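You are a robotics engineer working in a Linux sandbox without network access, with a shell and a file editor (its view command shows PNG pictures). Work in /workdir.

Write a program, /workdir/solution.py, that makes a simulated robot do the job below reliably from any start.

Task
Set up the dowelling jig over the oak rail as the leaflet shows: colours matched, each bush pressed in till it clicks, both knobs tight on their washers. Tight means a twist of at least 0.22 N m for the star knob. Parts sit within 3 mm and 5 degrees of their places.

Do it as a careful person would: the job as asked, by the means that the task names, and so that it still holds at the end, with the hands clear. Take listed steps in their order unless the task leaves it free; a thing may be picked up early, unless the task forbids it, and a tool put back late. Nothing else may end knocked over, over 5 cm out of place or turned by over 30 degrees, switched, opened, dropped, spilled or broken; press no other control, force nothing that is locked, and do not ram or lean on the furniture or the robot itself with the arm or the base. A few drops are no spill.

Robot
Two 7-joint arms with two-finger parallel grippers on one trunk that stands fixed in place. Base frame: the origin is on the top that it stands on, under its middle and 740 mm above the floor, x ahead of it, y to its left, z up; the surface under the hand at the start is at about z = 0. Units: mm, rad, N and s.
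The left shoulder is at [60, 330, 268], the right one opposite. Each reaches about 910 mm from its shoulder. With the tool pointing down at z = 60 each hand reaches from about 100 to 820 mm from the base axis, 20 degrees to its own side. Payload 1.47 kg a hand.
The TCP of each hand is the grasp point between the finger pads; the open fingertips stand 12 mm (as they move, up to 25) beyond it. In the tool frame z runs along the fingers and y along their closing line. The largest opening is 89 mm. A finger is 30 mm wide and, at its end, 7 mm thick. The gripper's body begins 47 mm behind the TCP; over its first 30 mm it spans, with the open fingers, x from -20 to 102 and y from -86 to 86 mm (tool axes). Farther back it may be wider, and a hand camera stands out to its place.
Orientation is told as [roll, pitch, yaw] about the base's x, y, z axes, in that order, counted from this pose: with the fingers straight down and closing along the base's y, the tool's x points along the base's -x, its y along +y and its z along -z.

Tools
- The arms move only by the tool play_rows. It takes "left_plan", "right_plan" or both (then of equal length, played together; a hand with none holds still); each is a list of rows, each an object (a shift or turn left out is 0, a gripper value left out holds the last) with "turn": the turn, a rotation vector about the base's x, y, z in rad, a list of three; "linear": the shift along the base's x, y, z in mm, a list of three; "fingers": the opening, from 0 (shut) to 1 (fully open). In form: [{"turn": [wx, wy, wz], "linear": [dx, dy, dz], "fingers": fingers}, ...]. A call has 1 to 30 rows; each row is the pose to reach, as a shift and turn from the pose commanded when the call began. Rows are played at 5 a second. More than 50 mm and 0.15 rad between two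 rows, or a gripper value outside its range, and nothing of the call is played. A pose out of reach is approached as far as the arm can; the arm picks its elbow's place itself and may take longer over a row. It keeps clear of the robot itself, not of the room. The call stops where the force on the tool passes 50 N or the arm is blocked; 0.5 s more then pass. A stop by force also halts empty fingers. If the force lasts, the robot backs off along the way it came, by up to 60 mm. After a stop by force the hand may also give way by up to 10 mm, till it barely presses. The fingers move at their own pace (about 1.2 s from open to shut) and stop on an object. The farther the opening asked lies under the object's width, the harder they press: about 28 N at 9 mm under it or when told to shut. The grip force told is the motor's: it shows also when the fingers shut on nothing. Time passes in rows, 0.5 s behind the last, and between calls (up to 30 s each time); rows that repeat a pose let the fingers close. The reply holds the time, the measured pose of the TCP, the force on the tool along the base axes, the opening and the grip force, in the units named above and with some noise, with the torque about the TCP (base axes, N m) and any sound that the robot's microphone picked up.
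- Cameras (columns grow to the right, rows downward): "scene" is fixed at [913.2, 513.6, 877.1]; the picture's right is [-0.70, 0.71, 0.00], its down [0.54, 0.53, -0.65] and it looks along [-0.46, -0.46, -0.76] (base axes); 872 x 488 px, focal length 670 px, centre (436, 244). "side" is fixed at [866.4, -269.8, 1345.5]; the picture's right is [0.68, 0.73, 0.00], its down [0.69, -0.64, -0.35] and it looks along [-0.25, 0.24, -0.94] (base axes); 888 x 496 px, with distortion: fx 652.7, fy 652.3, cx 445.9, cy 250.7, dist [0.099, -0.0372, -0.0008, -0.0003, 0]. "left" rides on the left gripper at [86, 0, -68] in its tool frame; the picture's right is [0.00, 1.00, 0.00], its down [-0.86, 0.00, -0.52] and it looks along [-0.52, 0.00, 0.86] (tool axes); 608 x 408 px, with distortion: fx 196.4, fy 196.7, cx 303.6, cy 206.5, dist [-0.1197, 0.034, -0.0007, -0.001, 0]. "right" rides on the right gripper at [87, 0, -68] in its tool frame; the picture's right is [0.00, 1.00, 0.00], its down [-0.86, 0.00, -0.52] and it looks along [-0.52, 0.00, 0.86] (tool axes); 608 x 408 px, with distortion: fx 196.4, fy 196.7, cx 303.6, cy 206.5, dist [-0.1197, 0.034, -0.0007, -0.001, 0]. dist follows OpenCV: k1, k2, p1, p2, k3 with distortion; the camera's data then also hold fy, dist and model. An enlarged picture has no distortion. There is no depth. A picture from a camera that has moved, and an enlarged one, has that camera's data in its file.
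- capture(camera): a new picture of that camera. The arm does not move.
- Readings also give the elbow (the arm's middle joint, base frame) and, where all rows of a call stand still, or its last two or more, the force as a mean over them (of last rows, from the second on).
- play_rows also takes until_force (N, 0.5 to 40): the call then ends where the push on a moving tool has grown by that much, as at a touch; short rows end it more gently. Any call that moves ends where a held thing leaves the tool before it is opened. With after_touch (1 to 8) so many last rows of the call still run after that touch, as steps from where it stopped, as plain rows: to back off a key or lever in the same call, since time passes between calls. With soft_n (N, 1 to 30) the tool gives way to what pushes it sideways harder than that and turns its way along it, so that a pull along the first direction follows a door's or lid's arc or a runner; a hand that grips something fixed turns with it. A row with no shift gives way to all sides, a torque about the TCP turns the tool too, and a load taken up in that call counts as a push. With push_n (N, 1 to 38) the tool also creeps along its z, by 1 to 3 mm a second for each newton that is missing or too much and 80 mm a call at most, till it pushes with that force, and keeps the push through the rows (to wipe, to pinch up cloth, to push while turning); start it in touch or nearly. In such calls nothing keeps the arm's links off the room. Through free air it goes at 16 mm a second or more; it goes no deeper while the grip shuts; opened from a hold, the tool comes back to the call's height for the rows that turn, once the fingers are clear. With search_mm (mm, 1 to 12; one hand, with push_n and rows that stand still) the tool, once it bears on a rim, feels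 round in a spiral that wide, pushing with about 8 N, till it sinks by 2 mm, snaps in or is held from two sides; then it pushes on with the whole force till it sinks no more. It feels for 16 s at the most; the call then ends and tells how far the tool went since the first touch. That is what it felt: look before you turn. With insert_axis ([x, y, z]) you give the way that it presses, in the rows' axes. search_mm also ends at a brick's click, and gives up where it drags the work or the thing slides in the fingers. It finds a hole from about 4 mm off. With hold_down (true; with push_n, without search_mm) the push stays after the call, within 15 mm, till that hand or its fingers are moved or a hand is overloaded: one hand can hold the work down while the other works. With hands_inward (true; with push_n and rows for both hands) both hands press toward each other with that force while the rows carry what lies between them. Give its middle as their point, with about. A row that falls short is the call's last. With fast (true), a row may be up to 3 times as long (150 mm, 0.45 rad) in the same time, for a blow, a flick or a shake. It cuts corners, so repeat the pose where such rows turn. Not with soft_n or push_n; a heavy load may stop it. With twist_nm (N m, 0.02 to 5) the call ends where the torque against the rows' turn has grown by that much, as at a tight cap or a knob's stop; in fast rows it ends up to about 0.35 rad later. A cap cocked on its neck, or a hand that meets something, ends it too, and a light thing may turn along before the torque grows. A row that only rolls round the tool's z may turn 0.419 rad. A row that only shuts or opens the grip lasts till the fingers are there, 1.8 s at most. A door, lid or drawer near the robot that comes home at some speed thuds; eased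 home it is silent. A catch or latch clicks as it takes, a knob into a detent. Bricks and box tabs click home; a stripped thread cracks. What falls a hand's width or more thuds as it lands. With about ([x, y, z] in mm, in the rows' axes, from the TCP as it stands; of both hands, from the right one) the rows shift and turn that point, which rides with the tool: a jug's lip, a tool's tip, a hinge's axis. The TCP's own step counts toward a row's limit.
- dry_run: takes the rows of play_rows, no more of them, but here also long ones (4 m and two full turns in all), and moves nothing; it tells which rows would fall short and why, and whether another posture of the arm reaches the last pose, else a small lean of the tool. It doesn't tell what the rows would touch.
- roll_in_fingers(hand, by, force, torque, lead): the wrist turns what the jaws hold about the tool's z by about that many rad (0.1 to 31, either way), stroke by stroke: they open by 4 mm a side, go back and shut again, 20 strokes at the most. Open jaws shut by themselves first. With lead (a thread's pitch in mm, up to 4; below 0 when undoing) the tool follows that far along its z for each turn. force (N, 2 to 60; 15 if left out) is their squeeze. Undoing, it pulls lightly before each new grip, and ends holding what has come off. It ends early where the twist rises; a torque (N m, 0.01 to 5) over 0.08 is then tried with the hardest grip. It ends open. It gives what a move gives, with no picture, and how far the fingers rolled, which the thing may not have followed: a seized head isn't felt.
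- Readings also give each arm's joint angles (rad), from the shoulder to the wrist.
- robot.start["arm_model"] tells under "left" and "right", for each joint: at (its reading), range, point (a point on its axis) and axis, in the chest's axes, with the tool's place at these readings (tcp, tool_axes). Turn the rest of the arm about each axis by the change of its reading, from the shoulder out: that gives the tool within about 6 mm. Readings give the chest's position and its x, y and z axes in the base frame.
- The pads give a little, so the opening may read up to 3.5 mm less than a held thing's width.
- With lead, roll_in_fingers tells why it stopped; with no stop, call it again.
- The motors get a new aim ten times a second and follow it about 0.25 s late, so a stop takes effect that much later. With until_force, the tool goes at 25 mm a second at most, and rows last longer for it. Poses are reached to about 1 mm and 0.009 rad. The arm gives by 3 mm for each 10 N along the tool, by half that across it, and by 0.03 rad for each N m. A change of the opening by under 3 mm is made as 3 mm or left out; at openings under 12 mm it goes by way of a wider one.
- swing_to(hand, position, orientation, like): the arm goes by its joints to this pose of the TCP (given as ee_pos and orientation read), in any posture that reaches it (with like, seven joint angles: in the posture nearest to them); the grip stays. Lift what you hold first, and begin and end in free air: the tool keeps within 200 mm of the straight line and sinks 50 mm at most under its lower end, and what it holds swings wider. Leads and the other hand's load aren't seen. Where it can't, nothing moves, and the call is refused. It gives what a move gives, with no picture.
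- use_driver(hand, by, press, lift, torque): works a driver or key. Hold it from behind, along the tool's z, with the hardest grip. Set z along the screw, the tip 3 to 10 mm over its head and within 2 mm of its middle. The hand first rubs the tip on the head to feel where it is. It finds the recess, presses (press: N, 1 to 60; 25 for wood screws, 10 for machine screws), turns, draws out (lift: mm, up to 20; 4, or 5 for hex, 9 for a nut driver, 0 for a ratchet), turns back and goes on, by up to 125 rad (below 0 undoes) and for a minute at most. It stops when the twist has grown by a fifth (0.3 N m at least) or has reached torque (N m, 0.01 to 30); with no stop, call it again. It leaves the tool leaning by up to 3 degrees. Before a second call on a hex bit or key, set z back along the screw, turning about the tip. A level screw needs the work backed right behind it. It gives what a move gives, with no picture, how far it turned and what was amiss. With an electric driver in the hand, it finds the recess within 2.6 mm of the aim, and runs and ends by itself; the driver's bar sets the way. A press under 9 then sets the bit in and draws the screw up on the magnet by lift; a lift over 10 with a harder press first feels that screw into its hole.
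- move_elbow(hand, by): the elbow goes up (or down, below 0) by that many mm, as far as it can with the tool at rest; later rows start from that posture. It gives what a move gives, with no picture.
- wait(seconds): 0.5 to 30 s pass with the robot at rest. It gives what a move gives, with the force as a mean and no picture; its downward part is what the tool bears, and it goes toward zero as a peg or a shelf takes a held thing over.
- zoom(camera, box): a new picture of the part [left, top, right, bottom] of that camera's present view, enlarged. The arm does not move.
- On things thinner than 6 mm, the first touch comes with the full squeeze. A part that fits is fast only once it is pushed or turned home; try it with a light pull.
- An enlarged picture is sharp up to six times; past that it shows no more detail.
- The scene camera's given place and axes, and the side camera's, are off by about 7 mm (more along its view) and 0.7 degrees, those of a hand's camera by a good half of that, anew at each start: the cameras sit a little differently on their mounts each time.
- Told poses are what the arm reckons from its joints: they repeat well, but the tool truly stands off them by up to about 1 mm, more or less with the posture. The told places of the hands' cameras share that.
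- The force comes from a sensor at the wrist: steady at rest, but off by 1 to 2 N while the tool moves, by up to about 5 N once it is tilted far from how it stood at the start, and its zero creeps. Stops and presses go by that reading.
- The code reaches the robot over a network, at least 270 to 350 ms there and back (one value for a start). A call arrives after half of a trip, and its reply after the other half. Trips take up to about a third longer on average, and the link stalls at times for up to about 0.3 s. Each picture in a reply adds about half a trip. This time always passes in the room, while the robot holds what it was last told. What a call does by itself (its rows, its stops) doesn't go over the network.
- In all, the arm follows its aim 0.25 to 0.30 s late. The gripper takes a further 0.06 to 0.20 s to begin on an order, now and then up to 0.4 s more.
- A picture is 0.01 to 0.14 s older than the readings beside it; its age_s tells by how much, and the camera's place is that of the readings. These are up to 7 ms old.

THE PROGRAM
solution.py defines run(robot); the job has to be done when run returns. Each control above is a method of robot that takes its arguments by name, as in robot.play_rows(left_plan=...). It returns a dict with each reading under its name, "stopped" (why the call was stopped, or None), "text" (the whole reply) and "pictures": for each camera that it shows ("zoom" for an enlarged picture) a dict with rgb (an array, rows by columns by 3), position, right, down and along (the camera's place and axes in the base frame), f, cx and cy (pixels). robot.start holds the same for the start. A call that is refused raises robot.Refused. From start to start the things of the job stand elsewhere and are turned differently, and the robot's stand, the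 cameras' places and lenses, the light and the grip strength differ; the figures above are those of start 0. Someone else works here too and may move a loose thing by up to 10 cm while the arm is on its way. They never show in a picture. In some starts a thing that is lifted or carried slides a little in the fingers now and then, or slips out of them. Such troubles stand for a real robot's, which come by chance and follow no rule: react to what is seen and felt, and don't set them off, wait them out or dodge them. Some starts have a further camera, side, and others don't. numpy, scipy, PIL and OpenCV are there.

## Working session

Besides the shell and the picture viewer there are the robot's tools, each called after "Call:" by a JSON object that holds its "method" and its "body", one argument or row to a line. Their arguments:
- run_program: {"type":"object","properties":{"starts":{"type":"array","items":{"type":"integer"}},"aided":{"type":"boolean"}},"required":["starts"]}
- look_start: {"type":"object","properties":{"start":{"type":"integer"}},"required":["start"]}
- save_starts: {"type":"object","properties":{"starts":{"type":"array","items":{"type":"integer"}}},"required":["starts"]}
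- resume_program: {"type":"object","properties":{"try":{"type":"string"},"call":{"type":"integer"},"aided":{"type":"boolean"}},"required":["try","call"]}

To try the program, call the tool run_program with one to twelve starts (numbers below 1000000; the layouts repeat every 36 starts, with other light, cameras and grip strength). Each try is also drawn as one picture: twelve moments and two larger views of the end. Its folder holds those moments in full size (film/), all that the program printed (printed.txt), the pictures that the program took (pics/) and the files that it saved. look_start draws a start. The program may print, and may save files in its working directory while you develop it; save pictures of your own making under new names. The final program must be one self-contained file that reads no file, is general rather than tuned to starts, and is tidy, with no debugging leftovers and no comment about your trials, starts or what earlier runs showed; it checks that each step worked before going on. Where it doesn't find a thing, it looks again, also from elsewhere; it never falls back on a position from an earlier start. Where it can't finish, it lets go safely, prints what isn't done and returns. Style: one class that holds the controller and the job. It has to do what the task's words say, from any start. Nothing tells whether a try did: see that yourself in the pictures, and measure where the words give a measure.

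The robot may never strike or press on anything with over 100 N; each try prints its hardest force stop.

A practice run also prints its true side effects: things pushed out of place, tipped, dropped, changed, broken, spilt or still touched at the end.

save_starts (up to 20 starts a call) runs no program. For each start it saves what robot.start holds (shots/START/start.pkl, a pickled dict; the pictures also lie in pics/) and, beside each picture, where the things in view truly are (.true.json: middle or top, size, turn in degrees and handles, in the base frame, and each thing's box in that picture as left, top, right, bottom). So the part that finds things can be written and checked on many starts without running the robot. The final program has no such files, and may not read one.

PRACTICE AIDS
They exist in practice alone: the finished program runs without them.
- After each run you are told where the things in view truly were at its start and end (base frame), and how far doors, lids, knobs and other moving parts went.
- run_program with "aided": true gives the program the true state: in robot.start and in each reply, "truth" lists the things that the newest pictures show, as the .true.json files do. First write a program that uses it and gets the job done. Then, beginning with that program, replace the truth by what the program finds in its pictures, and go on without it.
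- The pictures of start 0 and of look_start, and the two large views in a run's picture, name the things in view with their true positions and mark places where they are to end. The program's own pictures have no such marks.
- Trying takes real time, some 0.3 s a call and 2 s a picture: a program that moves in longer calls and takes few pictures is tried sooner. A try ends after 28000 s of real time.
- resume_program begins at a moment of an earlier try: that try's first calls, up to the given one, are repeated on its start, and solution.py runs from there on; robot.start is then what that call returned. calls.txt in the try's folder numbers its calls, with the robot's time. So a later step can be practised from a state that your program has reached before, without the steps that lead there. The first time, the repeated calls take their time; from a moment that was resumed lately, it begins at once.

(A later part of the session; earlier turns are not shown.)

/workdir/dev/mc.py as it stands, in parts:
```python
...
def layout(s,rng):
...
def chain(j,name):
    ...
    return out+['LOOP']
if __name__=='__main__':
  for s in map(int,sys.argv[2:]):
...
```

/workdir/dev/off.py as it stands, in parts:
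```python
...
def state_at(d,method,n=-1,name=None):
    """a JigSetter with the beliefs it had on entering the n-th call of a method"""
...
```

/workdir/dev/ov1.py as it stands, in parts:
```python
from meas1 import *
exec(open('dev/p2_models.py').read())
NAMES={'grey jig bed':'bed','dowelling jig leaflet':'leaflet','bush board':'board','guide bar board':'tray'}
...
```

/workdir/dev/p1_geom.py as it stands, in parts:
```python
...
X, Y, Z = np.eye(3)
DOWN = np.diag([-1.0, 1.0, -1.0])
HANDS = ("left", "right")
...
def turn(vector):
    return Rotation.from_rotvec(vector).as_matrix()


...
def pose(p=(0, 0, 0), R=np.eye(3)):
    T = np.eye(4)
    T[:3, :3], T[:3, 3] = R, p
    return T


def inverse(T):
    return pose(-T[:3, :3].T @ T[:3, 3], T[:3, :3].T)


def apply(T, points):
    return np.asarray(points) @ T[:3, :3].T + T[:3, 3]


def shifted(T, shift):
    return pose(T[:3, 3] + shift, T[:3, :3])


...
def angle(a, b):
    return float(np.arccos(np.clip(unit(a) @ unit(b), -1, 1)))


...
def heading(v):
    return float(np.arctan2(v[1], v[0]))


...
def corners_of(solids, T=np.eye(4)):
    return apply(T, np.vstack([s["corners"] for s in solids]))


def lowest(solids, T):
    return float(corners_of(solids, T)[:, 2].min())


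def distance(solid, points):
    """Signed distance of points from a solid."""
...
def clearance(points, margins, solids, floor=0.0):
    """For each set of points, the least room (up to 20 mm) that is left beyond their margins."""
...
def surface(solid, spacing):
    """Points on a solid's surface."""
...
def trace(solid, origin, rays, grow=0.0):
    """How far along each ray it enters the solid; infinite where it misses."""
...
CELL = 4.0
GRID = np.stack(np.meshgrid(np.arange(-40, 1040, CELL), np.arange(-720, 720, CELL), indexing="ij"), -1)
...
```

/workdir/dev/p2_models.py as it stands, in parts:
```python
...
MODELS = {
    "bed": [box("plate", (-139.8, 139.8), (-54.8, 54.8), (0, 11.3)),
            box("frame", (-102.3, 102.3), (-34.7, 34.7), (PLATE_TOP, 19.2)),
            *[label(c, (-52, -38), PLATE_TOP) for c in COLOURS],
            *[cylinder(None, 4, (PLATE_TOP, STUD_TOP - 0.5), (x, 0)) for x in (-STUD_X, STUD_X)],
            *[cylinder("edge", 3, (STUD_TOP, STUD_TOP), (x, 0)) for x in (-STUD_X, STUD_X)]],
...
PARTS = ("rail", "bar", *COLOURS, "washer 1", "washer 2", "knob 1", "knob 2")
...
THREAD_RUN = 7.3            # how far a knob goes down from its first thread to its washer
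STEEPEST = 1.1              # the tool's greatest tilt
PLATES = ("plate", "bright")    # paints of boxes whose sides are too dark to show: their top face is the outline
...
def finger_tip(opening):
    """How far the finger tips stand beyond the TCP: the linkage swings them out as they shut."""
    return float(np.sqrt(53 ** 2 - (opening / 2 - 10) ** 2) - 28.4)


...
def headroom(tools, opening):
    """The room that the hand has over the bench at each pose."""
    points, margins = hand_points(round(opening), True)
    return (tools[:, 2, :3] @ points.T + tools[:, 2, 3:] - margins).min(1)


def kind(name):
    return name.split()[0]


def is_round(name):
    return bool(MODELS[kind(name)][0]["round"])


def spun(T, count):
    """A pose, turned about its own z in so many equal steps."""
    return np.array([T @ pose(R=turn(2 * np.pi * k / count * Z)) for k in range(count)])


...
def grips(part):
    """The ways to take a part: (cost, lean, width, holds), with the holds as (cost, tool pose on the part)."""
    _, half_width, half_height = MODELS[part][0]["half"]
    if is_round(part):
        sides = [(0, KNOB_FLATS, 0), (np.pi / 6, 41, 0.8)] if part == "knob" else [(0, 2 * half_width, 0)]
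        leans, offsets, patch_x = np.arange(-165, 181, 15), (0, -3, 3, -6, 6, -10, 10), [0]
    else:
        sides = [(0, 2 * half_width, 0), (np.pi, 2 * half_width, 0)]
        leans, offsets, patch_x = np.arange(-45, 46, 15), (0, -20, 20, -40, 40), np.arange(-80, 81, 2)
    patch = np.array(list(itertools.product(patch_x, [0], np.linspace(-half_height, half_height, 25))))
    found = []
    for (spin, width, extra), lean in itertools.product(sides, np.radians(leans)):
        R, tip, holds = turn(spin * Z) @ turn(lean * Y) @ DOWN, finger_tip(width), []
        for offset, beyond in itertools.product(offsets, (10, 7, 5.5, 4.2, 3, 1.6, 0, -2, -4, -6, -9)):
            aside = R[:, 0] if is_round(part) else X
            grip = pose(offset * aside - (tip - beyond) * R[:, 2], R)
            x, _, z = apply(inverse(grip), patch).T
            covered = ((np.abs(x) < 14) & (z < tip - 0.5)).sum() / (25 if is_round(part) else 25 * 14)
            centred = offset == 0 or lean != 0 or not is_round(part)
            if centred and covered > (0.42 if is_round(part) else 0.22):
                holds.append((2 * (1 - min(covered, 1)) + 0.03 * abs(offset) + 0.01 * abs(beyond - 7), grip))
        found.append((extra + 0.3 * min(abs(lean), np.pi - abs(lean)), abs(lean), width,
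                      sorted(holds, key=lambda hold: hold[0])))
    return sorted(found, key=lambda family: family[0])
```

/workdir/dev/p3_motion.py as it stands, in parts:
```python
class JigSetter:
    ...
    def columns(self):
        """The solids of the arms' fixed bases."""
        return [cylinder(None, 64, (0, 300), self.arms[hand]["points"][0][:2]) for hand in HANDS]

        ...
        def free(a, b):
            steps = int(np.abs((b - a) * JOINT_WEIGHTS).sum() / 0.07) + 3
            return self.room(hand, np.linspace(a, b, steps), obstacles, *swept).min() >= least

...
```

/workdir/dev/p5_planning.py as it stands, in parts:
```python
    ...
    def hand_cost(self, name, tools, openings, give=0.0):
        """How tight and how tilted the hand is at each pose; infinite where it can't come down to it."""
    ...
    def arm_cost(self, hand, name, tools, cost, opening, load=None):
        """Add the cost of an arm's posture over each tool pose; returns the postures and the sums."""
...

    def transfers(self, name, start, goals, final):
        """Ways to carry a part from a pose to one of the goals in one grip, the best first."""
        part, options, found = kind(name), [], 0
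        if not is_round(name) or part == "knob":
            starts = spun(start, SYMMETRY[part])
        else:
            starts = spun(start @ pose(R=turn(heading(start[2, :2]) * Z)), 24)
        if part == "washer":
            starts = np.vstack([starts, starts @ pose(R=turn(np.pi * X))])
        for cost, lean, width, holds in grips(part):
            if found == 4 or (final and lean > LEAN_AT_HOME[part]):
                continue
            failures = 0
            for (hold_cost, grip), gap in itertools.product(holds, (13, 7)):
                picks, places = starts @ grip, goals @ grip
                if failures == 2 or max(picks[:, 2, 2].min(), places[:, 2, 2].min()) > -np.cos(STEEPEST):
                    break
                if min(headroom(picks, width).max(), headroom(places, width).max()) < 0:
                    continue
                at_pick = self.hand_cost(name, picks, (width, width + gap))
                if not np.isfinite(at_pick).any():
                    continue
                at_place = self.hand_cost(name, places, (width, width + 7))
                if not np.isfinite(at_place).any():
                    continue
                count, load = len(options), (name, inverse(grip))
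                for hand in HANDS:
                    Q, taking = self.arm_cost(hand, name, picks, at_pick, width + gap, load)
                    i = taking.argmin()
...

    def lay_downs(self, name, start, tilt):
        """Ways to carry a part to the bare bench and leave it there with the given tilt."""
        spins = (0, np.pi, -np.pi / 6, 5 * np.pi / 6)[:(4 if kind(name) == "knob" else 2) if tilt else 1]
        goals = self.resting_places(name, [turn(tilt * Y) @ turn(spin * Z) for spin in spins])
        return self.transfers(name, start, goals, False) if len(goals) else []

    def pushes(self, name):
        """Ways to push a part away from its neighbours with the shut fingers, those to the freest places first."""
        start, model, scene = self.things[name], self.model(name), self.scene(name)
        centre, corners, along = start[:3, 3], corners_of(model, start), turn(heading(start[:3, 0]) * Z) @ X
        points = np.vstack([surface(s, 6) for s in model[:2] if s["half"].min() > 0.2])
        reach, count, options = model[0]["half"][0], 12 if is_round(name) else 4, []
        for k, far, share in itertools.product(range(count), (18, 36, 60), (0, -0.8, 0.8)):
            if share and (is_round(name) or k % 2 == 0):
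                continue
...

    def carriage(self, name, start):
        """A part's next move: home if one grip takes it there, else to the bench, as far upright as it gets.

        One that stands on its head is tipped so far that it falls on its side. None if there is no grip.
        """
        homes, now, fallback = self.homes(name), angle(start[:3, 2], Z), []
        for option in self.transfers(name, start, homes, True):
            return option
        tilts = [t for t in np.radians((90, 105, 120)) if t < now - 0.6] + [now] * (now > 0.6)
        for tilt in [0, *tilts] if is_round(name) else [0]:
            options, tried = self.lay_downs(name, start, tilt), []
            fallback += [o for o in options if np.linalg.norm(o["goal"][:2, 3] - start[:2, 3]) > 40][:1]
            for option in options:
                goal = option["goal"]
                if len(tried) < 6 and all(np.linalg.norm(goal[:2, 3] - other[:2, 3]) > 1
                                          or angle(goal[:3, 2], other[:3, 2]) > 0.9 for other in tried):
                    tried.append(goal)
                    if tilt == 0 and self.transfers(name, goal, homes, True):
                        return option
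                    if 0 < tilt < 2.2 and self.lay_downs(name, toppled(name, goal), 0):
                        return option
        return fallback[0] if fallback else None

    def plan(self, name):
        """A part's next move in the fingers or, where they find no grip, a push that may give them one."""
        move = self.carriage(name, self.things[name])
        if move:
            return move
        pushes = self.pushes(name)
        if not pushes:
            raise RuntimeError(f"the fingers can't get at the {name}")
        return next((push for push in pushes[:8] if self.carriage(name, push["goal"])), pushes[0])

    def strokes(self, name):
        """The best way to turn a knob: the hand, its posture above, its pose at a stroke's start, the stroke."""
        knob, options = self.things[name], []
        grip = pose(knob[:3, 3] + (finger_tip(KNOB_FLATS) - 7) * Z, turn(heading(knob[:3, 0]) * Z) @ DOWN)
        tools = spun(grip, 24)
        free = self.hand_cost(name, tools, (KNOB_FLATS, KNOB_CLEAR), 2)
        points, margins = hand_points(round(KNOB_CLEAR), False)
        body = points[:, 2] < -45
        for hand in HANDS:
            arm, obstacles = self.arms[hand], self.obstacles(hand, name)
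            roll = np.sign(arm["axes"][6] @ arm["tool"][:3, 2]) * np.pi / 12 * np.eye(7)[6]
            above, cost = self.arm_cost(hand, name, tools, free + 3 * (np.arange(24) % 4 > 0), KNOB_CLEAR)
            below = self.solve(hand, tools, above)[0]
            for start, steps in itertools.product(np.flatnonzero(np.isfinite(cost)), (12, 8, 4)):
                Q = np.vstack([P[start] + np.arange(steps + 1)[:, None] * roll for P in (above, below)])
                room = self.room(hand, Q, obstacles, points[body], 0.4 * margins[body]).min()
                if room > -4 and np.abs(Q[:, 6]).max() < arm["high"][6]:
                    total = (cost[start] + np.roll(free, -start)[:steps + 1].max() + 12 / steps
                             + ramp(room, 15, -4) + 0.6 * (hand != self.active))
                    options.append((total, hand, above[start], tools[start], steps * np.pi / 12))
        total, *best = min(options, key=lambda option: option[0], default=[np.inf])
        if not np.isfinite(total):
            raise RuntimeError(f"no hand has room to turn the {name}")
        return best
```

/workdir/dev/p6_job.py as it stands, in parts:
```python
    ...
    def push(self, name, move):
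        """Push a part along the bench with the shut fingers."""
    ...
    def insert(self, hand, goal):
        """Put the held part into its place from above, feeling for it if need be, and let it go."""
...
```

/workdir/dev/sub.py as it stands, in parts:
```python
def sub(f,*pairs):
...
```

View /workdir/m.png

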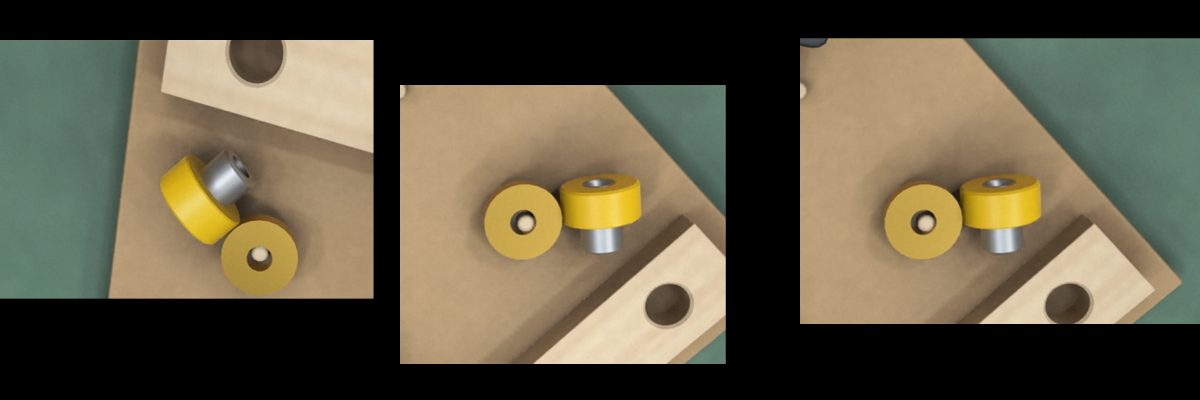

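```bash
cd /workdir; cat > /tmp/t42.py <<'E'
exec(open('/workdir/dev/off.py').read())
j=state_at('runs/028_start27','plan',-1); self=j; name='yellow'
start, model, scene = self.things[name], self.model(name), self.scene(name)
print(start, j.things['board'], j.things['washer 2'][:3,3])
centre, corners, along = start[:3, 3], corners_of(model, start), turn(heading(start[:3, 0]) * Z) @ X
points = np.vstack([surface(s, 6) for s in model[:2] if s["half"].min() > 0.2])
print('start room',clearance(apply(start,points)[None],np.zeros(len(points)),scene,-99), corners[:,2].min())
for k in range(12):
    way=turn(2*np.pi*k/12*Z)@along; far=18
    path=[shifted(start,s*far*way+Z) for s in (0.2,0.45,0.7,1)]
    room = clearance(np.array([apply(T, points) for T in path]), np.zeros(len(points)), scene, -99)
    spot = centre + (((corners - centre) @ way).min() - 11.5) * way
    tips = [z for z in max(corners[:, 2].min(), 0) + np.array([3, 12]) if z < corners[:, 2].max() - 6]
    R = turn((heading(way) + np.pi / 2) * Z) @ DOWN
    tools = np.vstack([spun(pose((*spot[:2], z + finger_tip(0)), R), 2) for z in tips or [3]])
    cell = np.rint((centre[:2] + far*way[:2] + 60 * way[:2] - GRID[0, 0]) / CELL).astype(int)
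    print(k,way[:2],room,self.bench[tuple(np.clip(cell, 0, np.array(self.bench.shape) - 1))],j.hand_cost(name,tools,(0,)),j.hand_cost(name,pose((far+4)*way)@tools,(0,)))
for i in range(6):
    j=state_at('runs/028_start27','plan',-1-i); print(j.things['yellow'][:3,3], j.things['yellow'][:3,2], j.things['board'][2,3])
E
python3 /tmp/t42.py; sed -n 200,512p dev/p1_geom.py
```

```text
[[   0.02   -0.14    0.99  617.28]
 [  -0.09    0.99    0.15 -425.84]
 [  -1.     -0.09    0.01   18.75]
 [   0.      0.      0.      1.  ]] [[   0.71    0.71    0.    580.27]
 [  -0.71    0.71   -0.   -366.91]
 [  -0.      0.      1.      0.51]
 [   0.      0.      0.      1.  ]] [ 610.08 -400.02   18.21]
start room [-3.53] 5.907636427828935
0 [ 0.23 -0.97] [-2.53 -2.53 -2.52 -2.52] 1 [inf inf inf inf] [ inf  inf 0.24 0.24]
1 [ 0.68 -0.73] [-2.53 -2.53 -2.52 -2.52] 1 [inf inf inf inf] [inf inf inf inf]
2 [ 0.96 -0.29] [-2.53 -2.53 -2.52 -2.52] 1 [inf inf inf inf] [inf inf inf inf]
3 [0.97 0.23] [-2.53 -2.53 -2.53 -2.53] 1 [inf inf inf inf] [inf inf inf inf]
4 [0.73 0.68] [-2.53 -2.53 -2.53 -2.53] 1 [inf inf inf inf] [ inf  inf 0.36 0.36]
5 [0.29 0.96] [-2.53 -2.53 -2.53 -2.53] 1 [inf inf inf inf] [ inf  inf 0.05 0.05]
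6 [-0.23  0.97] [-2.53 -2.53 -2.53 -2.53] 1 [inf inf inf inf] [inf inf  0.  0.]
7 [-0.68  0.73] [-2.53 -2.53 -2.53 -2.53] 1 [inf inf  0.  0.] [inf inf  0.  0.]
8 [-0.96  0.29] [-2.53 -2.53 -2.53 -2.53] 1 [inf inf  0.  0.] [inf inf inf inf]
9 [-0.97 -0.23] [-2.53 -2.53 -2.53 -4.63] 1 [inf inf 0.2 0.2] [inf inf inf inf]
10 [-0.73 -0.68] [-2.53 -2.53 -2.81 -5.66] 1 [inf inf inf inf] [inf inf inf inf]
11 [-0.29 -0.96] [-2.53 -2.53 -2.53 -5.24] 1 [inf inf inf inf] [inf inf inf inf]
[ 617.28 -425.84   18.75] [0.99 0.15 0.01] 0.5138207314748058
[ 617.16 -425.8    19.15] [0.99 0.14 0.02] 0.4469337644791679
[ 617.32 -426.09   18.74] [0.99 0.14 0.03] 0.9947072583492701
[ 617.18 -425.79   19.13] [0.99 0.14 0.02] 0.6697051454884139
[ 617.26 -425.75   19.23] [0.99 0.14 0.03] 0.5941026490657637
[ 617.57 -425.74   18.18] [0.99 0.14 0.04] 0.5296327492060678

def likeness(paint, rgb):
    """How much colours look like a paint, from 0 to 1. The bench top has brightness 1."""
    r, g, b = np.moveaxis(rgb, -1, 0)
    light = np.maximum(np.maximum(r, g), b)
    r, g, b = np.log(r + 0.04), np.log(g + 0.04), np.log(b + 0.04)
    warm, yellow = r - g, (r + g) / 2 - b
    if paint == "green":
        return ramp(warm, -0.09, -0.17) * ramp(np.abs(yellow), 0.32, 0.2)
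    if paint == "red":
        glare = ramp(warm, 0.15, 0.28) * ramp(g - b, 0.1, 0.03)
        return np.maximum(ramp(warm, 0.42, 0.6) * ramp(yellow - warm, 0.25, 0.0), glare)
    if paint == "blue":
        return ramp(yellow, -0.25, -0.45) * ramp(light, 0.2, 0.35)
    if paint == "yellow":
        return ramp(yellow - warm, 0.45, 0.65) * ramp(light, 0.3, 0.5)
    if paint == "brass":
        glare = ramp(light, 1.65, 1.85) * ramp(warm, 0.15, 0.1) * ramp(yellow, 0.12, 0.25)
        return np.maximum(ramp(yellow - warm, 0.38, 0.55) * ramp(light, 0.3, 0.5), glare)
    if paint == "wood":
        return (ramp(warm, 0.04, 0.11) * ramp(warm, 0.55, 0.42) * ramp(yellow, 0.14, 0.26)
                * ramp(yellow - warm, 0.65, 0.48) * ramp(light, 0.35, 0.55))
    plain = ramp(np.abs(warm), 0.17, 0.09) * ramp(np.abs(yellow), 0.26, 0.15)
    if paint == "plate":
        return plain * ramp(light, 0.45, 0.7)
    if paint in ("steel", "bright"):
        return plain * ramp(light, 0.2, 0.4)
    if paint == "paper":
        return ramp(np.abs(warm), 0.09, 0.04) * ramp(np.abs(yellow - 0.03), 0.13, 0.06) * ramp(light, 0.8, 1.15)
    if paint == "frame":
        return ramp(light, 1.0, 0.75) * ramp(warm, -0.12, -0.05) * ramp(warm, 0.4, 0.3)
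    tinted = ramp(warm, -0.12, -0.2) * ramp(light, 0.3, 0.45)
    return ramp(light, 1.05, 0.75) * (1 - tinted) * ramp(np.abs(yellow) * light, 0.2, 0.1)


def filling(paint, rgb):
    """The likeness of colours within an outline, where glare may have bleached brass to white."""
    white = 0.6 * ramp(rgb.min(-1), 1.4, 1.65) if paint == "brass" else 0
    return np.maximum(likeness(paint, rgb), white)


def outline(view, corners, spacing):
    """Points on the outline of a convex body, with the outward normals in the picture."""
    camera = inverse(view["T"])
    if apply(camera, corners)[:, 2].min() < 30:
        corners = np.linspace(corners[:8, None], corners[:8], 12).reshape(-1, 3)
        corners = corners[apply(camera, corners)[:, 2] > 30]
        if len(corners) < 40:
            return np.zeros((0, 3)), np.zeros((0, 2))
    p = apply(camera, corners)
    flat = (p[:, :2] / p[:, 2:] * view["f"]).astype(np.float32)
    hull = cv2.convexHull(flat, returnPoints=False)[:, 0]
    ring = np.r_[hull, hull[0]]
    run = np.r_[0, np.cumsum(np.linalg.norm(np.diff(flat[ring], axis=0), axis=1))]
    count = int(np.clip(run[-1] / spacing, 12, 240))
    at = (np.arange(count) + 0.5) * run[-1] / count
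    side = np.searchsorted(run, at) - 1
    a, b = corners[ring[side]], corners[ring[side + 1]]
    points = a + (b - a) * ((at - run[side]) / (run[side + 1] - run[side]))[:, None]
    along = unit(project(view, points + 0.1 * unit(b - a)) - project(view, points))
    return points, np.c_[along[:, 1], -along[:, 0]]


def edges(view, solids, others=()):
    """The visible outline points of the painted solids: places, picture normals, solid numbers."""
    found = []
    for i, s in enumerate(solids):
        if s["paint"]:
            corners = s["corners"][np.argsort(s["corners"][:, 2])[4:]] if s["paint"] in PLATES else s["corners"]
            found.append((*outline(view, corners, 7), i))
    points, normals = np.vstack([f[0] for f in found]), np.vstack([f[1] for f in found])
    owner = np.concatenate([np.full(len(f[0]), f[2]) for f in found])
    keep = in_picture(view, project(view, points), 3)
    points, normals, owner = points[keep], normals[keep], owner[keep]
    eye = view["T"][:3, 3]
    rays, depth = unit(points - eye), np.linalg.norm(points - eye, axis=1)
    paints = np.array([str(s["paint"]) for s in solids])[owner]
    keep = np.ones(len(points), bool)
    for i, s in enumerate([*solids, *others]):
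        if s["half"].min() > 0.2:
            own = i < len(solids)
            hit = trace(s, eye, rays, -0.2 if own else 0.7)
            lost = np.isfinite(hit) & (paints == s["paint"]) & (own or s["paint"] == "dark")
            if s["paint"] == "plate":
                lost |= (paints == "bright") & np.isfinite(hit) & np.isinf(trace(s, eye, rays, -8))
            keep &= (owner == i) | ((hit > depth) & ~lost)
    return points[keep], normals[keep], owner[keep]


def match(view, solids, others, reach):
    """Pair a model's outlines with the picture's edges within about `reach` mm.

    Returns the points, for each the way in which a shift moves it across its
    edge, how far (mm) it has to go, and how well (0 to 1) an edge supports it.
    """
    points, normals, owner = edges(view, solids, others)
    if len(points) == 0:
        return points, points, np.zeros(0), np.zeros(0)
    uv = project(view, points)
    slope = np.stack([((project(view, points + 0.1 * e) - uv) * normals).sum(1) * 10 for e in np.eye(3)], 1)
    scale = np.linalg.norm(slope, axis=1)
    sigma = np.maximum(reach * scale, 1.2)[:, None]
    offsets = np.linspace(-2.5, 2.5, 31) * sigma
    step = np.maximum(sigma / 6, 1.0)[..., None] * normals[:, None]
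    line = uv[:, None] + offsets[..., None] * normals[:, None]
    inner, outer = sample(view["rgb"], line - step), sample(view["rgb"], line + step)
    light = cv2.dilate((inner + outer).mean(-1) / 2, np.ones((1, 13)))
    contrast = np.linalg.norm(inner - outer, axis=-1) / (0.2 + 0.85 * light)
    inner, outer = sample(view["rgb"], line - 2.5 * step), sample(view["rgb"], line + 2.5 * step)
    agree = np.ones_like(contrast)
    for i in np.unique(owner):
        paint, rows = solids[i]["paint"], owner == i
        if paint != "edge":
            inside = filling(paint, inner[rows])
            outside = likeness(paint, outer[rows])
            if paint in PLATES:
                outside *= ramp(outer[rows].mean(-1) / (inner[rows].mean(-1) + 0.01), 0.7, 0.9)
            agree[rows] = inside * (1 - 0.8 * outside)
    strength = ramp(contrast, 0.06, 3.0) ** 0.5 * (0.03 + agree)
    weight = (strength * contrast ** 0.5) ** 2 * np.exp(-0.5 * (offsets / sigma) ** 2) + 1e-12
    weight /= weight.sum(1, keepdims=True)
    shift = (weight * offsets).sum(1)
    support = ramp((weight * strength).sum(1), 0.03, 0.2) * np.exp(-0.125 * (shift / sigma[:, 0]) ** 4)
    return points, slope / scale[:, None], shift / scale, support


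def equations(view, solids, others, reach, centre):
    """Weighted rows that tie a small shift and a turn about a centre to the edges in a picture."""
    points, across, shift, support = match(view, solids, others, reach)
    weight = np.sqrt(support / (1 + (shift / reach) ** 2) / 8) / max(0.15, 0.4 * reach, view["doubt"])
    return np.c_[across, np.cross(points - centre, across)] * weight[:, None], shift * weight


def resemblance(view, solids, others):
    """How well a picture shows the solids, from 0 to 1, and what share of them is in sight."""
    corners, size = project(view, corners_of(solids)), np.array(view["rgb"].shape[1::-1])
    low, high = corners.min(0), corners.max(0) if corners.min() > -5e3 else 2 * size
    low, high = np.clip((low, high), -0.3 * size, 1.3 * size)
    if (high <= low).any() or corners.max() < -5e3:
        return 0.0, 0.0
    pad = 0.1 * (high - low).min()
    uv = np.stack(np.meshgrid(*np.linspace(low - pad, high + pad, 56).T), -1)
    eye, rays = view["T"][:3, 3], rays_through(view, uv)
    depths = np.array([trace(s, eye, rays) - 0.05 * (s["half"].min() < 0.2) for s in solids])
    depth, nearest = depths.min(0), depths.argmin(0)
    hit = np.isfinite(depth)
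    free = in_picture(view, uv).ravel()
    middle = np.linalg.norm(solids[0]["T"][:3, 3] - eye)
    for s in others:
        behind = np.where(hit, depth, np.inf if s["paint"] == solids[0]["paint"] else middle)
        free &= trace(s, eye, rays, 1.0) >= behind
    share = (hit & free).sum() / max(hit.sum(), 1)
    if share < 0.1:
        return 0.0, share
    rgb, paints = sample(view["rgb"], uv).reshape(-1, 3), np.array([str(s["paint"]) for s in solids])[nearest]
    scores, weights = [], []
    for paint in set(paints[hit & free]) - {"edge", "None"}:
        where = hit & free & (paints == paint)
        scores.append(filling(paint, rgb[where]).mean())
        weights.append(np.sqrt(where.sum()))
    fill = np.average(scores, weights=weights) if scores else 0.0
    if solids[0]["round"] and (free & ~hit).any():
        fill /= 1 + likeness(solids[0]["paint"], rgb[free & ~hit]).sum() / (hit & free).sum()
    _, _, shift, support = match(view, solids, others, 0.6)
    fit = (support * np.exp(-(shift / (0.6 + view["doubt"])) ** 2)).mean() if len(shift) else 0.0
    return float(np.sqrt(fill * fit)), share


def in_line(view, solids, others):
    """Those of the other solids that may show in front of the given ones or behind them."""
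    if not others:
        return []
    eye, corners = view["T"][:3, 3], corners_of(solids)
    sight = unit(corners.mean(0) - eye)
    cone = np.arccos((unit(corners - eye) @ sight).min()) + 0.08
    offsets = np.array([s["T"][:3, 3] for s in others]) - eye
    radii = np.linalg.norm([s["half"] for s in others], axis=1) / np.linalg.norm(offsets, axis=1)
    near = (radii > 1) | (np.arccos(unit(offsets) @ sight) < cone + np.arcsin(np.minimum(radii, 1)))
    return list(itertools.compress(others, near))


def fit(model, start, views, scene, spread, reaches, axes=np.eye(3)):
    """Move a model onto its edges in the views; returns its pose and how well they then show it.

    `spread` tells how far the start may be off: three shifts along and three turns about `axes`.
    """
    frame = np.kron(np.eye(2), axes)
    prior, T = frame @ np.diag(1 / np.square(spread)) @ frame.T, start
    others = [in_line(view, placed(model, T), scene + view["own"] + view["robot"]) for view in views]
    for reach in reaches:
        solids, centre = placed(model, T), T[:3, 3]
        rows = [equations(view, solids, hiding, reach, centre) for view, hiding in zip(views, others)]
        J, misfit = np.vstack([r[0] for r in rows]), np.concatenate([r[1] for r in rows])
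        gone = np.r_[centre - start[:3, 3], turn_vector(T[:3, :3] @ start[:3, :3].T)]
        step = np.linalg.solve(J.T @ J + prior, J.T @ misfit - prior @ gone)
        T = pose(centre + step[:3], turn(step[3:]) @ T[:3, :3])
    scores, shares = np.array([resemblance(view, placed(model, T), hiding)
                               for view, hiding in zip(views, others)]).T
    return T, float(scores @ shares / max(shares.sum(), 0.25))


# -------------------------------------------------------------- bench maps

CELL = 4.0
GRID = np.stack(np.meshgrid(np.arange(-40, 1040, CELL), np.arange(-720, 720, CELL), indexing="ij"), -1)


def blank(image, solid, grow):
    """Clear the cells of a map that lie under a solid or within `grow` mm of it."""
    cells = np.rint((solid["corners"][:, :2] - GRID[0, 0]) / CELL).astype(np.int32)
    hull = cv2.convexHull(np.ascontiguousarray(cells[:, ::-1]))
    cv2.polylines(cv2.fillConvexPoly(image, hull, 0), [hull], True, 0, max(1, int(2 * grow / CELL)))


def sight_map(view, solids):
    """For every eighth pixel, how far the camera sees before it meets one of the solids."""
    rows, columns = view["rgb"].shape[:2]
    uv = np.stack(np.meshgrid(np.arange(0, columns + 7, 8), np.arange(0, rows + 7, 8)), -1)
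    rays, depth = rays_through(view, uv), np.full(uv.size // 2, 3000.0)
    for s in solids:
        depth = np.minimum(depth, np.maximum(trace(s, view["T"][:3, 3], rays, 2.0), 0))
    return cv2.erode(depth.reshape(uv.shape[:2]).astype(np.float32), np.ones((2, 2)))


def paint_map(views, paint, height):
    """How much each cell of a level plane looks like a paint; steep and sharp views count most."""
    points = np.dstack([GRID, np.full(GRID.shape[:2], height)])
    total, weights = np.zeros(GRID.shape[:2]), np.full(GRID.shape[:2], 1e-4)
    for view in views:
        rough = in_picture(view, project(view, points[::10, ::10]), -40)
        if rough.any():
            cells = tuple(slice(max(10 * i.min() - 10, 0), 10 * i.max() + 10) for i in np.nonzero(rough))
            uv, offset = project(view, points[cells]), view["T"][:3, 3] - points[cells]
            far = np.linalg.norm(offset, axis=-1)
            weight = in_picture(view, uv) * (sample(view["sight"], uv / 8) > far - 25)
            weight = weight * ((offset[..., 2] / far) ** 6 * (view["f"][0] / far) ** 2 if height < 40 else 1)
            total[cells] += weight * likeness(paint, sample(view["rgb"], uv))
            weights[cells] += weight
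    return (total / weights).astype(np.float32)


def pattern(model):
    """Rings of points just inside and outside each painted face: (paint, points, weight of each)."""
    rings = []
    for s in model[:1] if model[0]["round"] else model:
        if s["paint"] not in (None, "edge"):
            thin = 2 if s["round"] else int(s["half"].argmin())
            wide = [i for i in range(3) if i != thin]
            half = s["half"][wide]
            inset = np.clip(0.1 * half.min(), 5, 12)
            if s["round"]:
                shape = np.array([turn(k * np.pi / 6 * Z)[:2, 0] for k in range(12)])
            else:
                shape = np.array(list(itertools.product(*[np.linspace(-1, 1, 3 + int(h ** 0.5 / 3)) for h in half])))
                shape = shape[np.abs(shape).max(1) == 1]
            for sign, size in ((1, np.maximum(half - inset, 0)), (-1, half + inset + 3)):
                points = np.tile(s["half"], (len(shape), 1))
                points[:, wide] = shape * size
                rings.append((s["paint"], apply(s["T"], points), sign * half.sum() ** 0.5 / len(shape)))
    total = sum(weight * len(points) for _, points, weight in rings[::2])
    return [(paint, points, weight / total) for paint, points, weight in rings]


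def sightings(model, heights, maps, area, count):
    """The likeliest level poses of a model in the paint maps, as (score, pose), the best first."""
    pad, (rows, columns) = 70, GRID.shape[:2]
    padded = functools.cache(lambda paint, level: np.pad(maps(paint, level), pad))
    best, choice = np.zeros((rows, columns), np.float32), np.zeros((rows, columns), int)
    yaws = [0] if model[0]["round"] else np.radians(np.arange(0, 360, 4))
    poses, rings = [pose(z * Z, turn(yaw * Z)) for z in heights for yaw in yaws], pattern(model)
    for number, T in enumerate(poses):
        score = np.zeros_like(best)
        for paint, points, weight in rings:
            for i, j, k in np.rint(apply(T, points) / (CELL, CELL, 12)).astype(int) + (pad, pad, 0):
                score += np.float32(weight) * padded(paint, 12 * max(k, 0))[i:i + rows, j:j + columns]
        choice[score > best] = number
        best = np.maximum(best, score * area)
    found = []
    for _ in range(count):
        cell = np.unravel_index(best.argmax(), best.shape)
        if best[cell] > 0.12:
            found.append((float(best[cell]), shifted(poses[choice[cell]], (*GRID[cell], 0))))
        best[np.linalg.norm(GRID - GRID[cell], axis=-1) < 24] = 0
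    return found


def blob_centre(views, solid, guess):
    """The point near a guess at which the views agree on a patch of a round solid's paint and size."""
    steps = np.arange(-21, 22, 1.5)
    heights = np.arange(max(3, guess[2] - 27), max(40, guess[2] + 15), 1.5)
    points = np.array(list(itertools.product(steps + guess[0], steps + guess[1], heights)))
    score = -(np.linalg.norm((points - guess) * (1, 1, 0.5), axis=1) / 70) ** 2
    for view in views:
        image = cv2.resize(filling(solid["paint"], view["rgb"][::2, ::2]), None, fx=0.5, fy=0.5)
        radius = solid["half"][0] * view["f"][0] / np.linalg.norm(guess - view["T"][:3, 3]) / 4
        image = cv2.GaussianBlur(image, (0, 0), 0.6 * radius) - 0.7 * cv2.GaussianBlur(image, (0, 0), 1.3 * radius)
        score += sample(image, project(view, points)[None] / 4)[0]
    return points[score.argmax()]


def fit_round(model, guess, views, scene):
    """The pose and score of a round part near a guess, whichever way it stands or lies."""
    centre, spread = blob_centre(views, model[0], guess), (6, 6, 6, 0.4, 0.4, 0.4)
    turns = [turn(yaw * Z) @ turn(tilt * Y) for tilt in (0, np.pi) for yaw in (0, np.pi / 6)]
    turns += [turn(k * np.pi / 4 * Z) @ turn(1.4 * Y) for k in range(8)]
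    fits = [fit(model, pose(centre, R), views, scene, spread, (4, 3, 2, 1.2)) for R in turns]
    fits = [fit(model, T @ pose(R=turn(spin * Z)), views, scene, spread, (2.5, 1.6, 1, 0.7, 0.5, 0.4))
            for T, _ in sorted(fits, key=lambda f: -f[1])[:3]
            for spin in ((0, np.pi / 6) if len(model) > 6 else (0,))]
    heights = [min(distance(s, T[None, :3, 3])[0] for s in scene if not s["round"]) for T, _ in fits]
    T, score = max(((T, score * ramp(lowest(model, T), -9, -3) * ramp(height, -2, 1))
                    for (T, score), height in zip(fits, heights)), key=lambda f: f[1])
    return shifted(T, max(-lowest(model, T), 0) * Z), score
```

```bash
cd /workdir; cat > dev/drop.py <<'E'
"""planner check on dropped parts: python3 dev/drop.py seed count"""
exec(open('/workdir/dev/mc.py').read().split("if __name__")[0])
def rest_turn(name,rng):
    k=kind(name); yaw=turn(rng.uniform(0,7)*Z)
    if k=='washer': return yaw
    c=rng.uniform()
    if c<0.25: return yaw@turn(np.pi*Y)
    if k=='knob': return yaw@turn(rng.choice([np.radians(68),np.pi/2])*Y)@turn(np.pi/6*Z) if c<0.9 else yaw
    return yaw@turn(rng.choice([np.radians(62),np.pi/2,np.pi/2])*Y)
def dropped(j,name,rng):
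    sc=j.scene(name)+j.columns(); model=MODELS[kind(name)]
    pts=np.vstack([surface(s,3) for s in model if s['half'].min()>0.2]); zero=np.zeros(len(pts))
    room=lambda T: clearance(apply(T,pts)[None],zero,sc)[0]
    for _ in range(500):
        on=rng.choice([n for n in('bed','bed','board','board','tray') if n in j.things]); h=MODELS[on][0]['half']
        p=apply(j.things[on],np.r_[rng.uniform(-1,1,2)*(h[:2]+35),0]); R=rest_turn(name,rng)
        for z in (0,9,11.3,12):
            T=pose((*p[:2],z+0.3-lowest(model,pose(R=R))+j.things[on][2,3]*(z>0)),R)
            if room(T)>0: break
        else: continue
        if z and room(shifted(T,-2*Z))>-0.5: continue
        if z and min(distance(s,np.r_[p[:2],z-2][None])[0] for s in sc)>-1: continue
        if rng.uniform()<0.6:
            w=turn(rng.uniform(0,7)*Z)@X
            for d in range(40):
                if room(shifted(T,w))<=0: break
                T=shifted(T,w)
            else: continue
        if not j.bench[tuple(np.rint((T[:2,3]-GRID[0,0])/CELL).astype(int))]: continue
        return on,T
def case(seed):
    rng=np.random.default_rng(seed); s=int(rng.choice([1,3,4,6,8,10,11,13,14,16,17,19,21,22,23,24,25,26,27,28,29,0,2]))
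    j=layout(s,rng); name=PARTS[rng.integers(2,9)]
    for n in PARTS[:PARTS.index(name)]: j.things.pop(n,None); j.done.append(n)
    on,T=dropped(j,name,rng)
    j.things[name]=shifted(T,rng.normal(0,1,3)*(0.5,0.5,1.2)*(1,1,T[2,3]>25 or 0.5))
    j.things[name]=shifted(j.things[name],max(-lowest(MODELS[kind(name)],j.things[name]),0)*Z)
    return s,j,name,on
if __name__=='__main__':
  for seed in (range(int(sys.argv[1]),int(sys.argv[2])) if len(sys.argv)==3 else map(int,sys.argv[2:])):
    s,j,name,on=case(seed); T=j.things[name]; t=time.time(); c=chain(j,name)
    print(seed,'L',s,name,on,apply(inverse(j.things[on]),T[:3,3]).round(),'t%.0f'%np.degrees(angle(T[:3,2],Z)),'>'.join(c),'%.0fs'%(time.time()-t),flush=True)
E
export OMP_NUM_THREADS=1 OPENBLAS_NUM_THREADS=1; (timeout 550 python3 dev/drop.py 0 60 > /tmp/d0.txt 2>&1 &  timeout 550 python3 dev/drop.py 100 160 > /tmp/d1.txt 2>&1; wait); cat /tmp/d0.txt /tmp/d1.txt | wc -l; grep -h -E 'FAIL|LOOP|PUSH|Error' /tmp/d0.txt /tmp/d1.txt
```

```text
120
1 L 17 washer 1 board [-109.   64.    3.] t0 FAIL 0s
3 L 27 red board [ 62. 114.  14.] t90 PUSH>R0(6)>Rh 25s
7 L 0 washer 2 board [-83. -29.  12.] t0 FAIL 3s
15 L 0 washer 2 board [108.  65.   3.] t0 FAIL 0s
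16 L 21 washer 1 board [108. -45.   3.] t0 FAIL 0s
26 L 28 washer 1 board [ 65. 103.   3.] t0 FAIL 0s
27 L 1 washer 2 bed [155. -17.   3.] t0 FAIL 0s
29 L 0 red board [-68.  72.  23.] t62 PUSH>Lh 31s
33 L 29 washer 1 bed [-135.  -28.   15.] t0 FAIL 3s
37 L 6 washer 2 bed [182.  45.   3.] t0 FAIL 0s
38 L 10 washer 1 board [51. 12. 11.] t0 FAIL 3s
51 L 14 knob 2 board [-107.   -2.   20.] t68 PUSH>Lh(4) 17s
59 L 27 washer 2 bed [-62. -49.  15.] t0 FAIL 4s
105 L 11 washer 2 bed [35. 52. 14.] t0 FAIL 4s
115 L 23 washer 2 board [35. 80. 12.] t0 FAIL 3s
121 L 11 washer 2 bed [-164.   50.    3.] t0 PUSH>Rh 2s
143 L 0 blue bed [-132.  -28.   25.] t90 FAIL 9s
148 L 4 washer 2 board [128. -46.   3.] t0 PUSH>Rh 3s
151 L 25 washer 1 bed [-15. -68.   3.] t0 FAIL 1s
```

```bash
cd /workdir; cp -r dev /tmp/dev_before_nook; cat > /tmp/e1.py <<'E'
import sys; sys.path.insert(0,'/workdir/dev')
from sub import sub
sub('p2_models.py',
'''            centred = offset == 0 or lean != 0 or not is_round(part)
            if centred and covered > (0.42 if is_round(part) else 0.22):
                holds.append((2 * (1 - min(covered, 1)) + 0.03 * abs(offset) + 0.01 * abs(beyond - 7), grip))
''','''            lopsided = offset != 0 and lean == 0 and is_round(part)
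            if covered > (0.42 if is_round(part) else 0.22):
                cost = 2 * (1 - min(covered, 1)) + 0.03 * abs(offset) + 0.01 * abs(beyond - 7)
                holds.append((cost + 1.3 * lopsided, grip))
''')
sub('p5_planning.py',
'''    def transfers(self, name, start, goals, final):
        """Ways to carry a part from a pose to one of the goals in one grip, the best first."""''',
'''    def transfers(self, name, start, goals, final, give=0.0):
        """Ways to carry a part from a pose to one of the goals in one grip, the best first."""''',
'''headroom(picks, width).max(), headroom(places, width).max()) < 0:''','''headroom(picks, width).max() + give, headroom(places, width).max()) < 0:''',
'''(width, width + gap))
''','''(width, width + gap), give)
''',
'''    def lay_downs(self, name, start, tilt):''','''    def lay_downs(self, name, start, tilt, give=0.0):''',
'''goals, False) if len(goals)''','''goals, False, give) if len(goals)''',
'''    def carriage(self, name, start):''','''    def carriage(self, name, start, give=0.0):''',
'''        for option in self.transfers(name, start, homes, True):''','''        for option in self.transfers(name, start, homes, True, give):''',
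'''self.lay_downs(name, start, tilt), []''','''self.lay_downs(name, start, tilt, give), []''',
('    def pushes(self, name):','    def carriage('),
'''    def pushers(self, corners, point, way):
        """Poses of the shut fingers, broadside or edge on, from which they push a point of a body in a direction."""
        low, high, tools = max(corners[:, 2].min(), 0), corners[:, 2].max(), []
        for (spin, depth, aside), z in itertools.product(PUSHERS, (3, 6, 12)):
            if z == 3 or low + z < high - 6:
                spot = point + (((corners - point) @ way).min() - depth) * way + aside * np.cross(Z, way)
                tools += [pose((*spot[:2], low + z + finger_tip(0)), turn((heading(way) + spin + half) * Z) @ DOWN)
                          for half in (0, np.pi)]
        return np.array(tools), np.repeat(0.5 * np.arange(len(PUSHERS)), len(tools) // len(PUSHERS))

    def pushes(self, name, give):
        """Ways to push a part away from its neighbours with the shut fingers, those to the freest places first."""
        start, model, scene = self.things[name], self.model(name), self.scene(name)
        centre, corners, along = start[:3, 3], corners_of(model, start), turn(heading(start[:3, 0]) * Z) @ X
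        points = np.vstack([surface(s, 6) for s in model[:2] if s["half"].min() > 0.2])
        reach, count, options = model[0]["half"][0], 12 if is_round(name) else 4, []
        for k, far, share in itertools.product(range(count), (18, 36, 60), (0, -0.8, 0.8)):
            if share and (is_round(name) or k % 2 == 0):
                continue
            way, aside = turn(2 * np.pi * k / count * Z) @ along, share * reach * along
            gone = far * way / (1 + 3 * share ** 2)
            path = [pose(centre + s * gone + Z, turn(s * 3 * np.cross(aside, gone) / reach ** 2) @ start[:3, :3])
                    for s in (0.2, 0.45, 0.7, 1)]
            room = clearance(np.array([apply(T, points) for T in path]), np.zeros(len(points)), scene, -99)
            cell = np.rint((centre[:2] + gone[:2] + 60 * way[:2] - GRID[0, 0]) / CELL).astype(int)
            if room.min() < -1.5 - give or not self.bench[tuple(np.clip(cell, 0, np.array(self.bench.shape) - 1))]:
                continue
            (tools, free), shift = self.pushers(corners, centre + aside, way), (far + 4) * way
            for s in (0, 0.5, 1):
                free += self.hand_cost(name, pose(s * shift) @ tools, (0,), give)
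            free[np.argsort(free)[4:]] = np.inf
            for hand in HANDS:
                Q, cost = self.arm_cost(hand, name, tools, free, 0)
                if np.isfinite(cost.min()):
                    total = cost.min() - 0.3 * room[-1] + 8 * (way @ self.pushed.get(name, Z) < -0.5)
                    options.append(dict(cost=total, hand=hand, posture=Q[cost.argmin()], tool=tools[cost.argmin()],
                                        shift=shift, goal=shifted(path[-1], -Z)))
        return sorted(options, key=lambda option: option["cost"])

''',
('    def plan(self, name):','    def strokes('),
'''    def settle(self, name):
        """Raise a part that by its measurement has sunk a little into what it lies on."""
        T = self.things[name]
        above = np.r_[T[:2, 3], lowest(self.model(name), T) + 4.5]
        gaps = [trace(s, above, -Z[None])[0] for s in self.scene(name) if not s["round"]]
        self.things[name] = shifted(T, max([4.5 - gap for gap in gaps if 0 < gap < 4.5], default=0) * Z)

    def plan(self, name):
        """A part's next move in the fingers or, where they find no grip, a push that may give them one.

        In a tight corner the fingers give up the margin that they otherwise keep.
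        """
        if is_round(name):
            self.settle(name)
        for give in (0, 1.3, 2.6):
            move = self.carriage(name, self.things[name], give)
            pushes = [] if move else self.pushes(name, give)
            if move or pushes:
                return move or next((push for push in pushes[:8] if self.carriage(name, push["goal"])), pushes[0])
        raise RuntimeError(f"the fingers can't get at the {name}")

''')
sub('p2_models.py','''STEEPEST = 1.1 ''','''# How the shut fingers stand to push: their turn from the way, their middle's distance behind, and to the side.
PUSHERS = ((np.pi / 2, 11.5, 0), (np.pi / 2, 11.5, -9), (np.pi / 2, 11.5, 9), (0, 19, 0), (0, 19, -5), (0, 19, 5))
STEEPEST = 1.1 ''')
E
cat dev/sub.py; python3 /tmp/e1.py; grep -n "def carriage" dev/p5_planning.py; export OMP_NUM_THREADS=1 OPENBLAS_NUM_THREADS=1; (timeout 550 python3 dev/drop.py x 1 7 15 16 26 27 33 37 38 3 > /tmp/d0.txt 2>&1 &  timeout 550 python3 dev/drop.py x 59 105 115 143 151 29 51 121 148 > /tmp/d1.txt 2>&1; wait); cat /tmp/d0.txt /tmp/d1.txt
```

```text
def sub(f,*pairs):
    f='/workdir/dev/'+f; s=open(f).read()
    for a,b in zip(pairs[::2],pairs[1::2]):
        if isinstance(a,tuple):
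            assert s.count(a[0])==1,(f,a,s.count(a[0])); i=s.index(a[0]); j=s.index(a[1],i+1) if a[1] else len(s); s=s[:i]+b+s[j:]
        else:
            assert s.count(a)==1,(f,a,s.count(a)); s=s.replace(a,b)
    open(f,'w').write(s)
158:    def carriage(self, name, start, give=0.0):
1 L 17 washer 1 board [-109.   64.    3.] t0 Rh(4) 0s
7 L 0 washer 2 board [-83. -29.  12.] t0 Lh 3s
15 L 0 washer 2 board [108.  65.   3.] t0 Lh(5) 0s
16 L 21 washer 1 board [108. -45.   3.] t0 Rh(6) 0s
26 L 28 washer 1 board [ 65. 103.   3.] t0 Rh(5) 0s
27 L 1 washer 2 bed [155. -17.   3.] t0 Rh(5) 0s
33 L 29 washer 1 bed [-135.  -28.   15.] t0 Rh(5) 4s
37 L 6 washer 2 bed [182.  45.   3.] t0 Rh(5) 0s
38 L 10 washer 1 board [51. 12. 11.] t0 Lh(5) 4s
3 L 27 red board [ 62. 114.  14.] t90 PUSH>R0(4)>Rh 28s
59 L 27 washer 2 bed [-62. -49.  15.] t0 Lh(5) 5s
105 L 11 washer 2 bed [35. 52. 14.] t0 Rh(4) 4s
115 L 23 washer 2 board [35. 80. 12.] t0 Rh 3s
143 L 0 blue bed [-132.  -28.   25.] t90 PUSH>Lh(4) 20s
151 L 25 washer 1 bed [-15. -68.   3.] t0 Rh(5) 0s
29 L 0 red board [-68.  72.  23.] t62 PUSH>Lh 30s
51 L 14 knob 2 board [-107.   -2.   20.] t68 PUSH>Lh(4) 18s
121 L 11 washer 2 bed [-164.   50.    3.] t0 Rh(4) 0s
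148 L 4 washer 2 board [128. -46.   3.] t0 PUSH>Rh 3s
```

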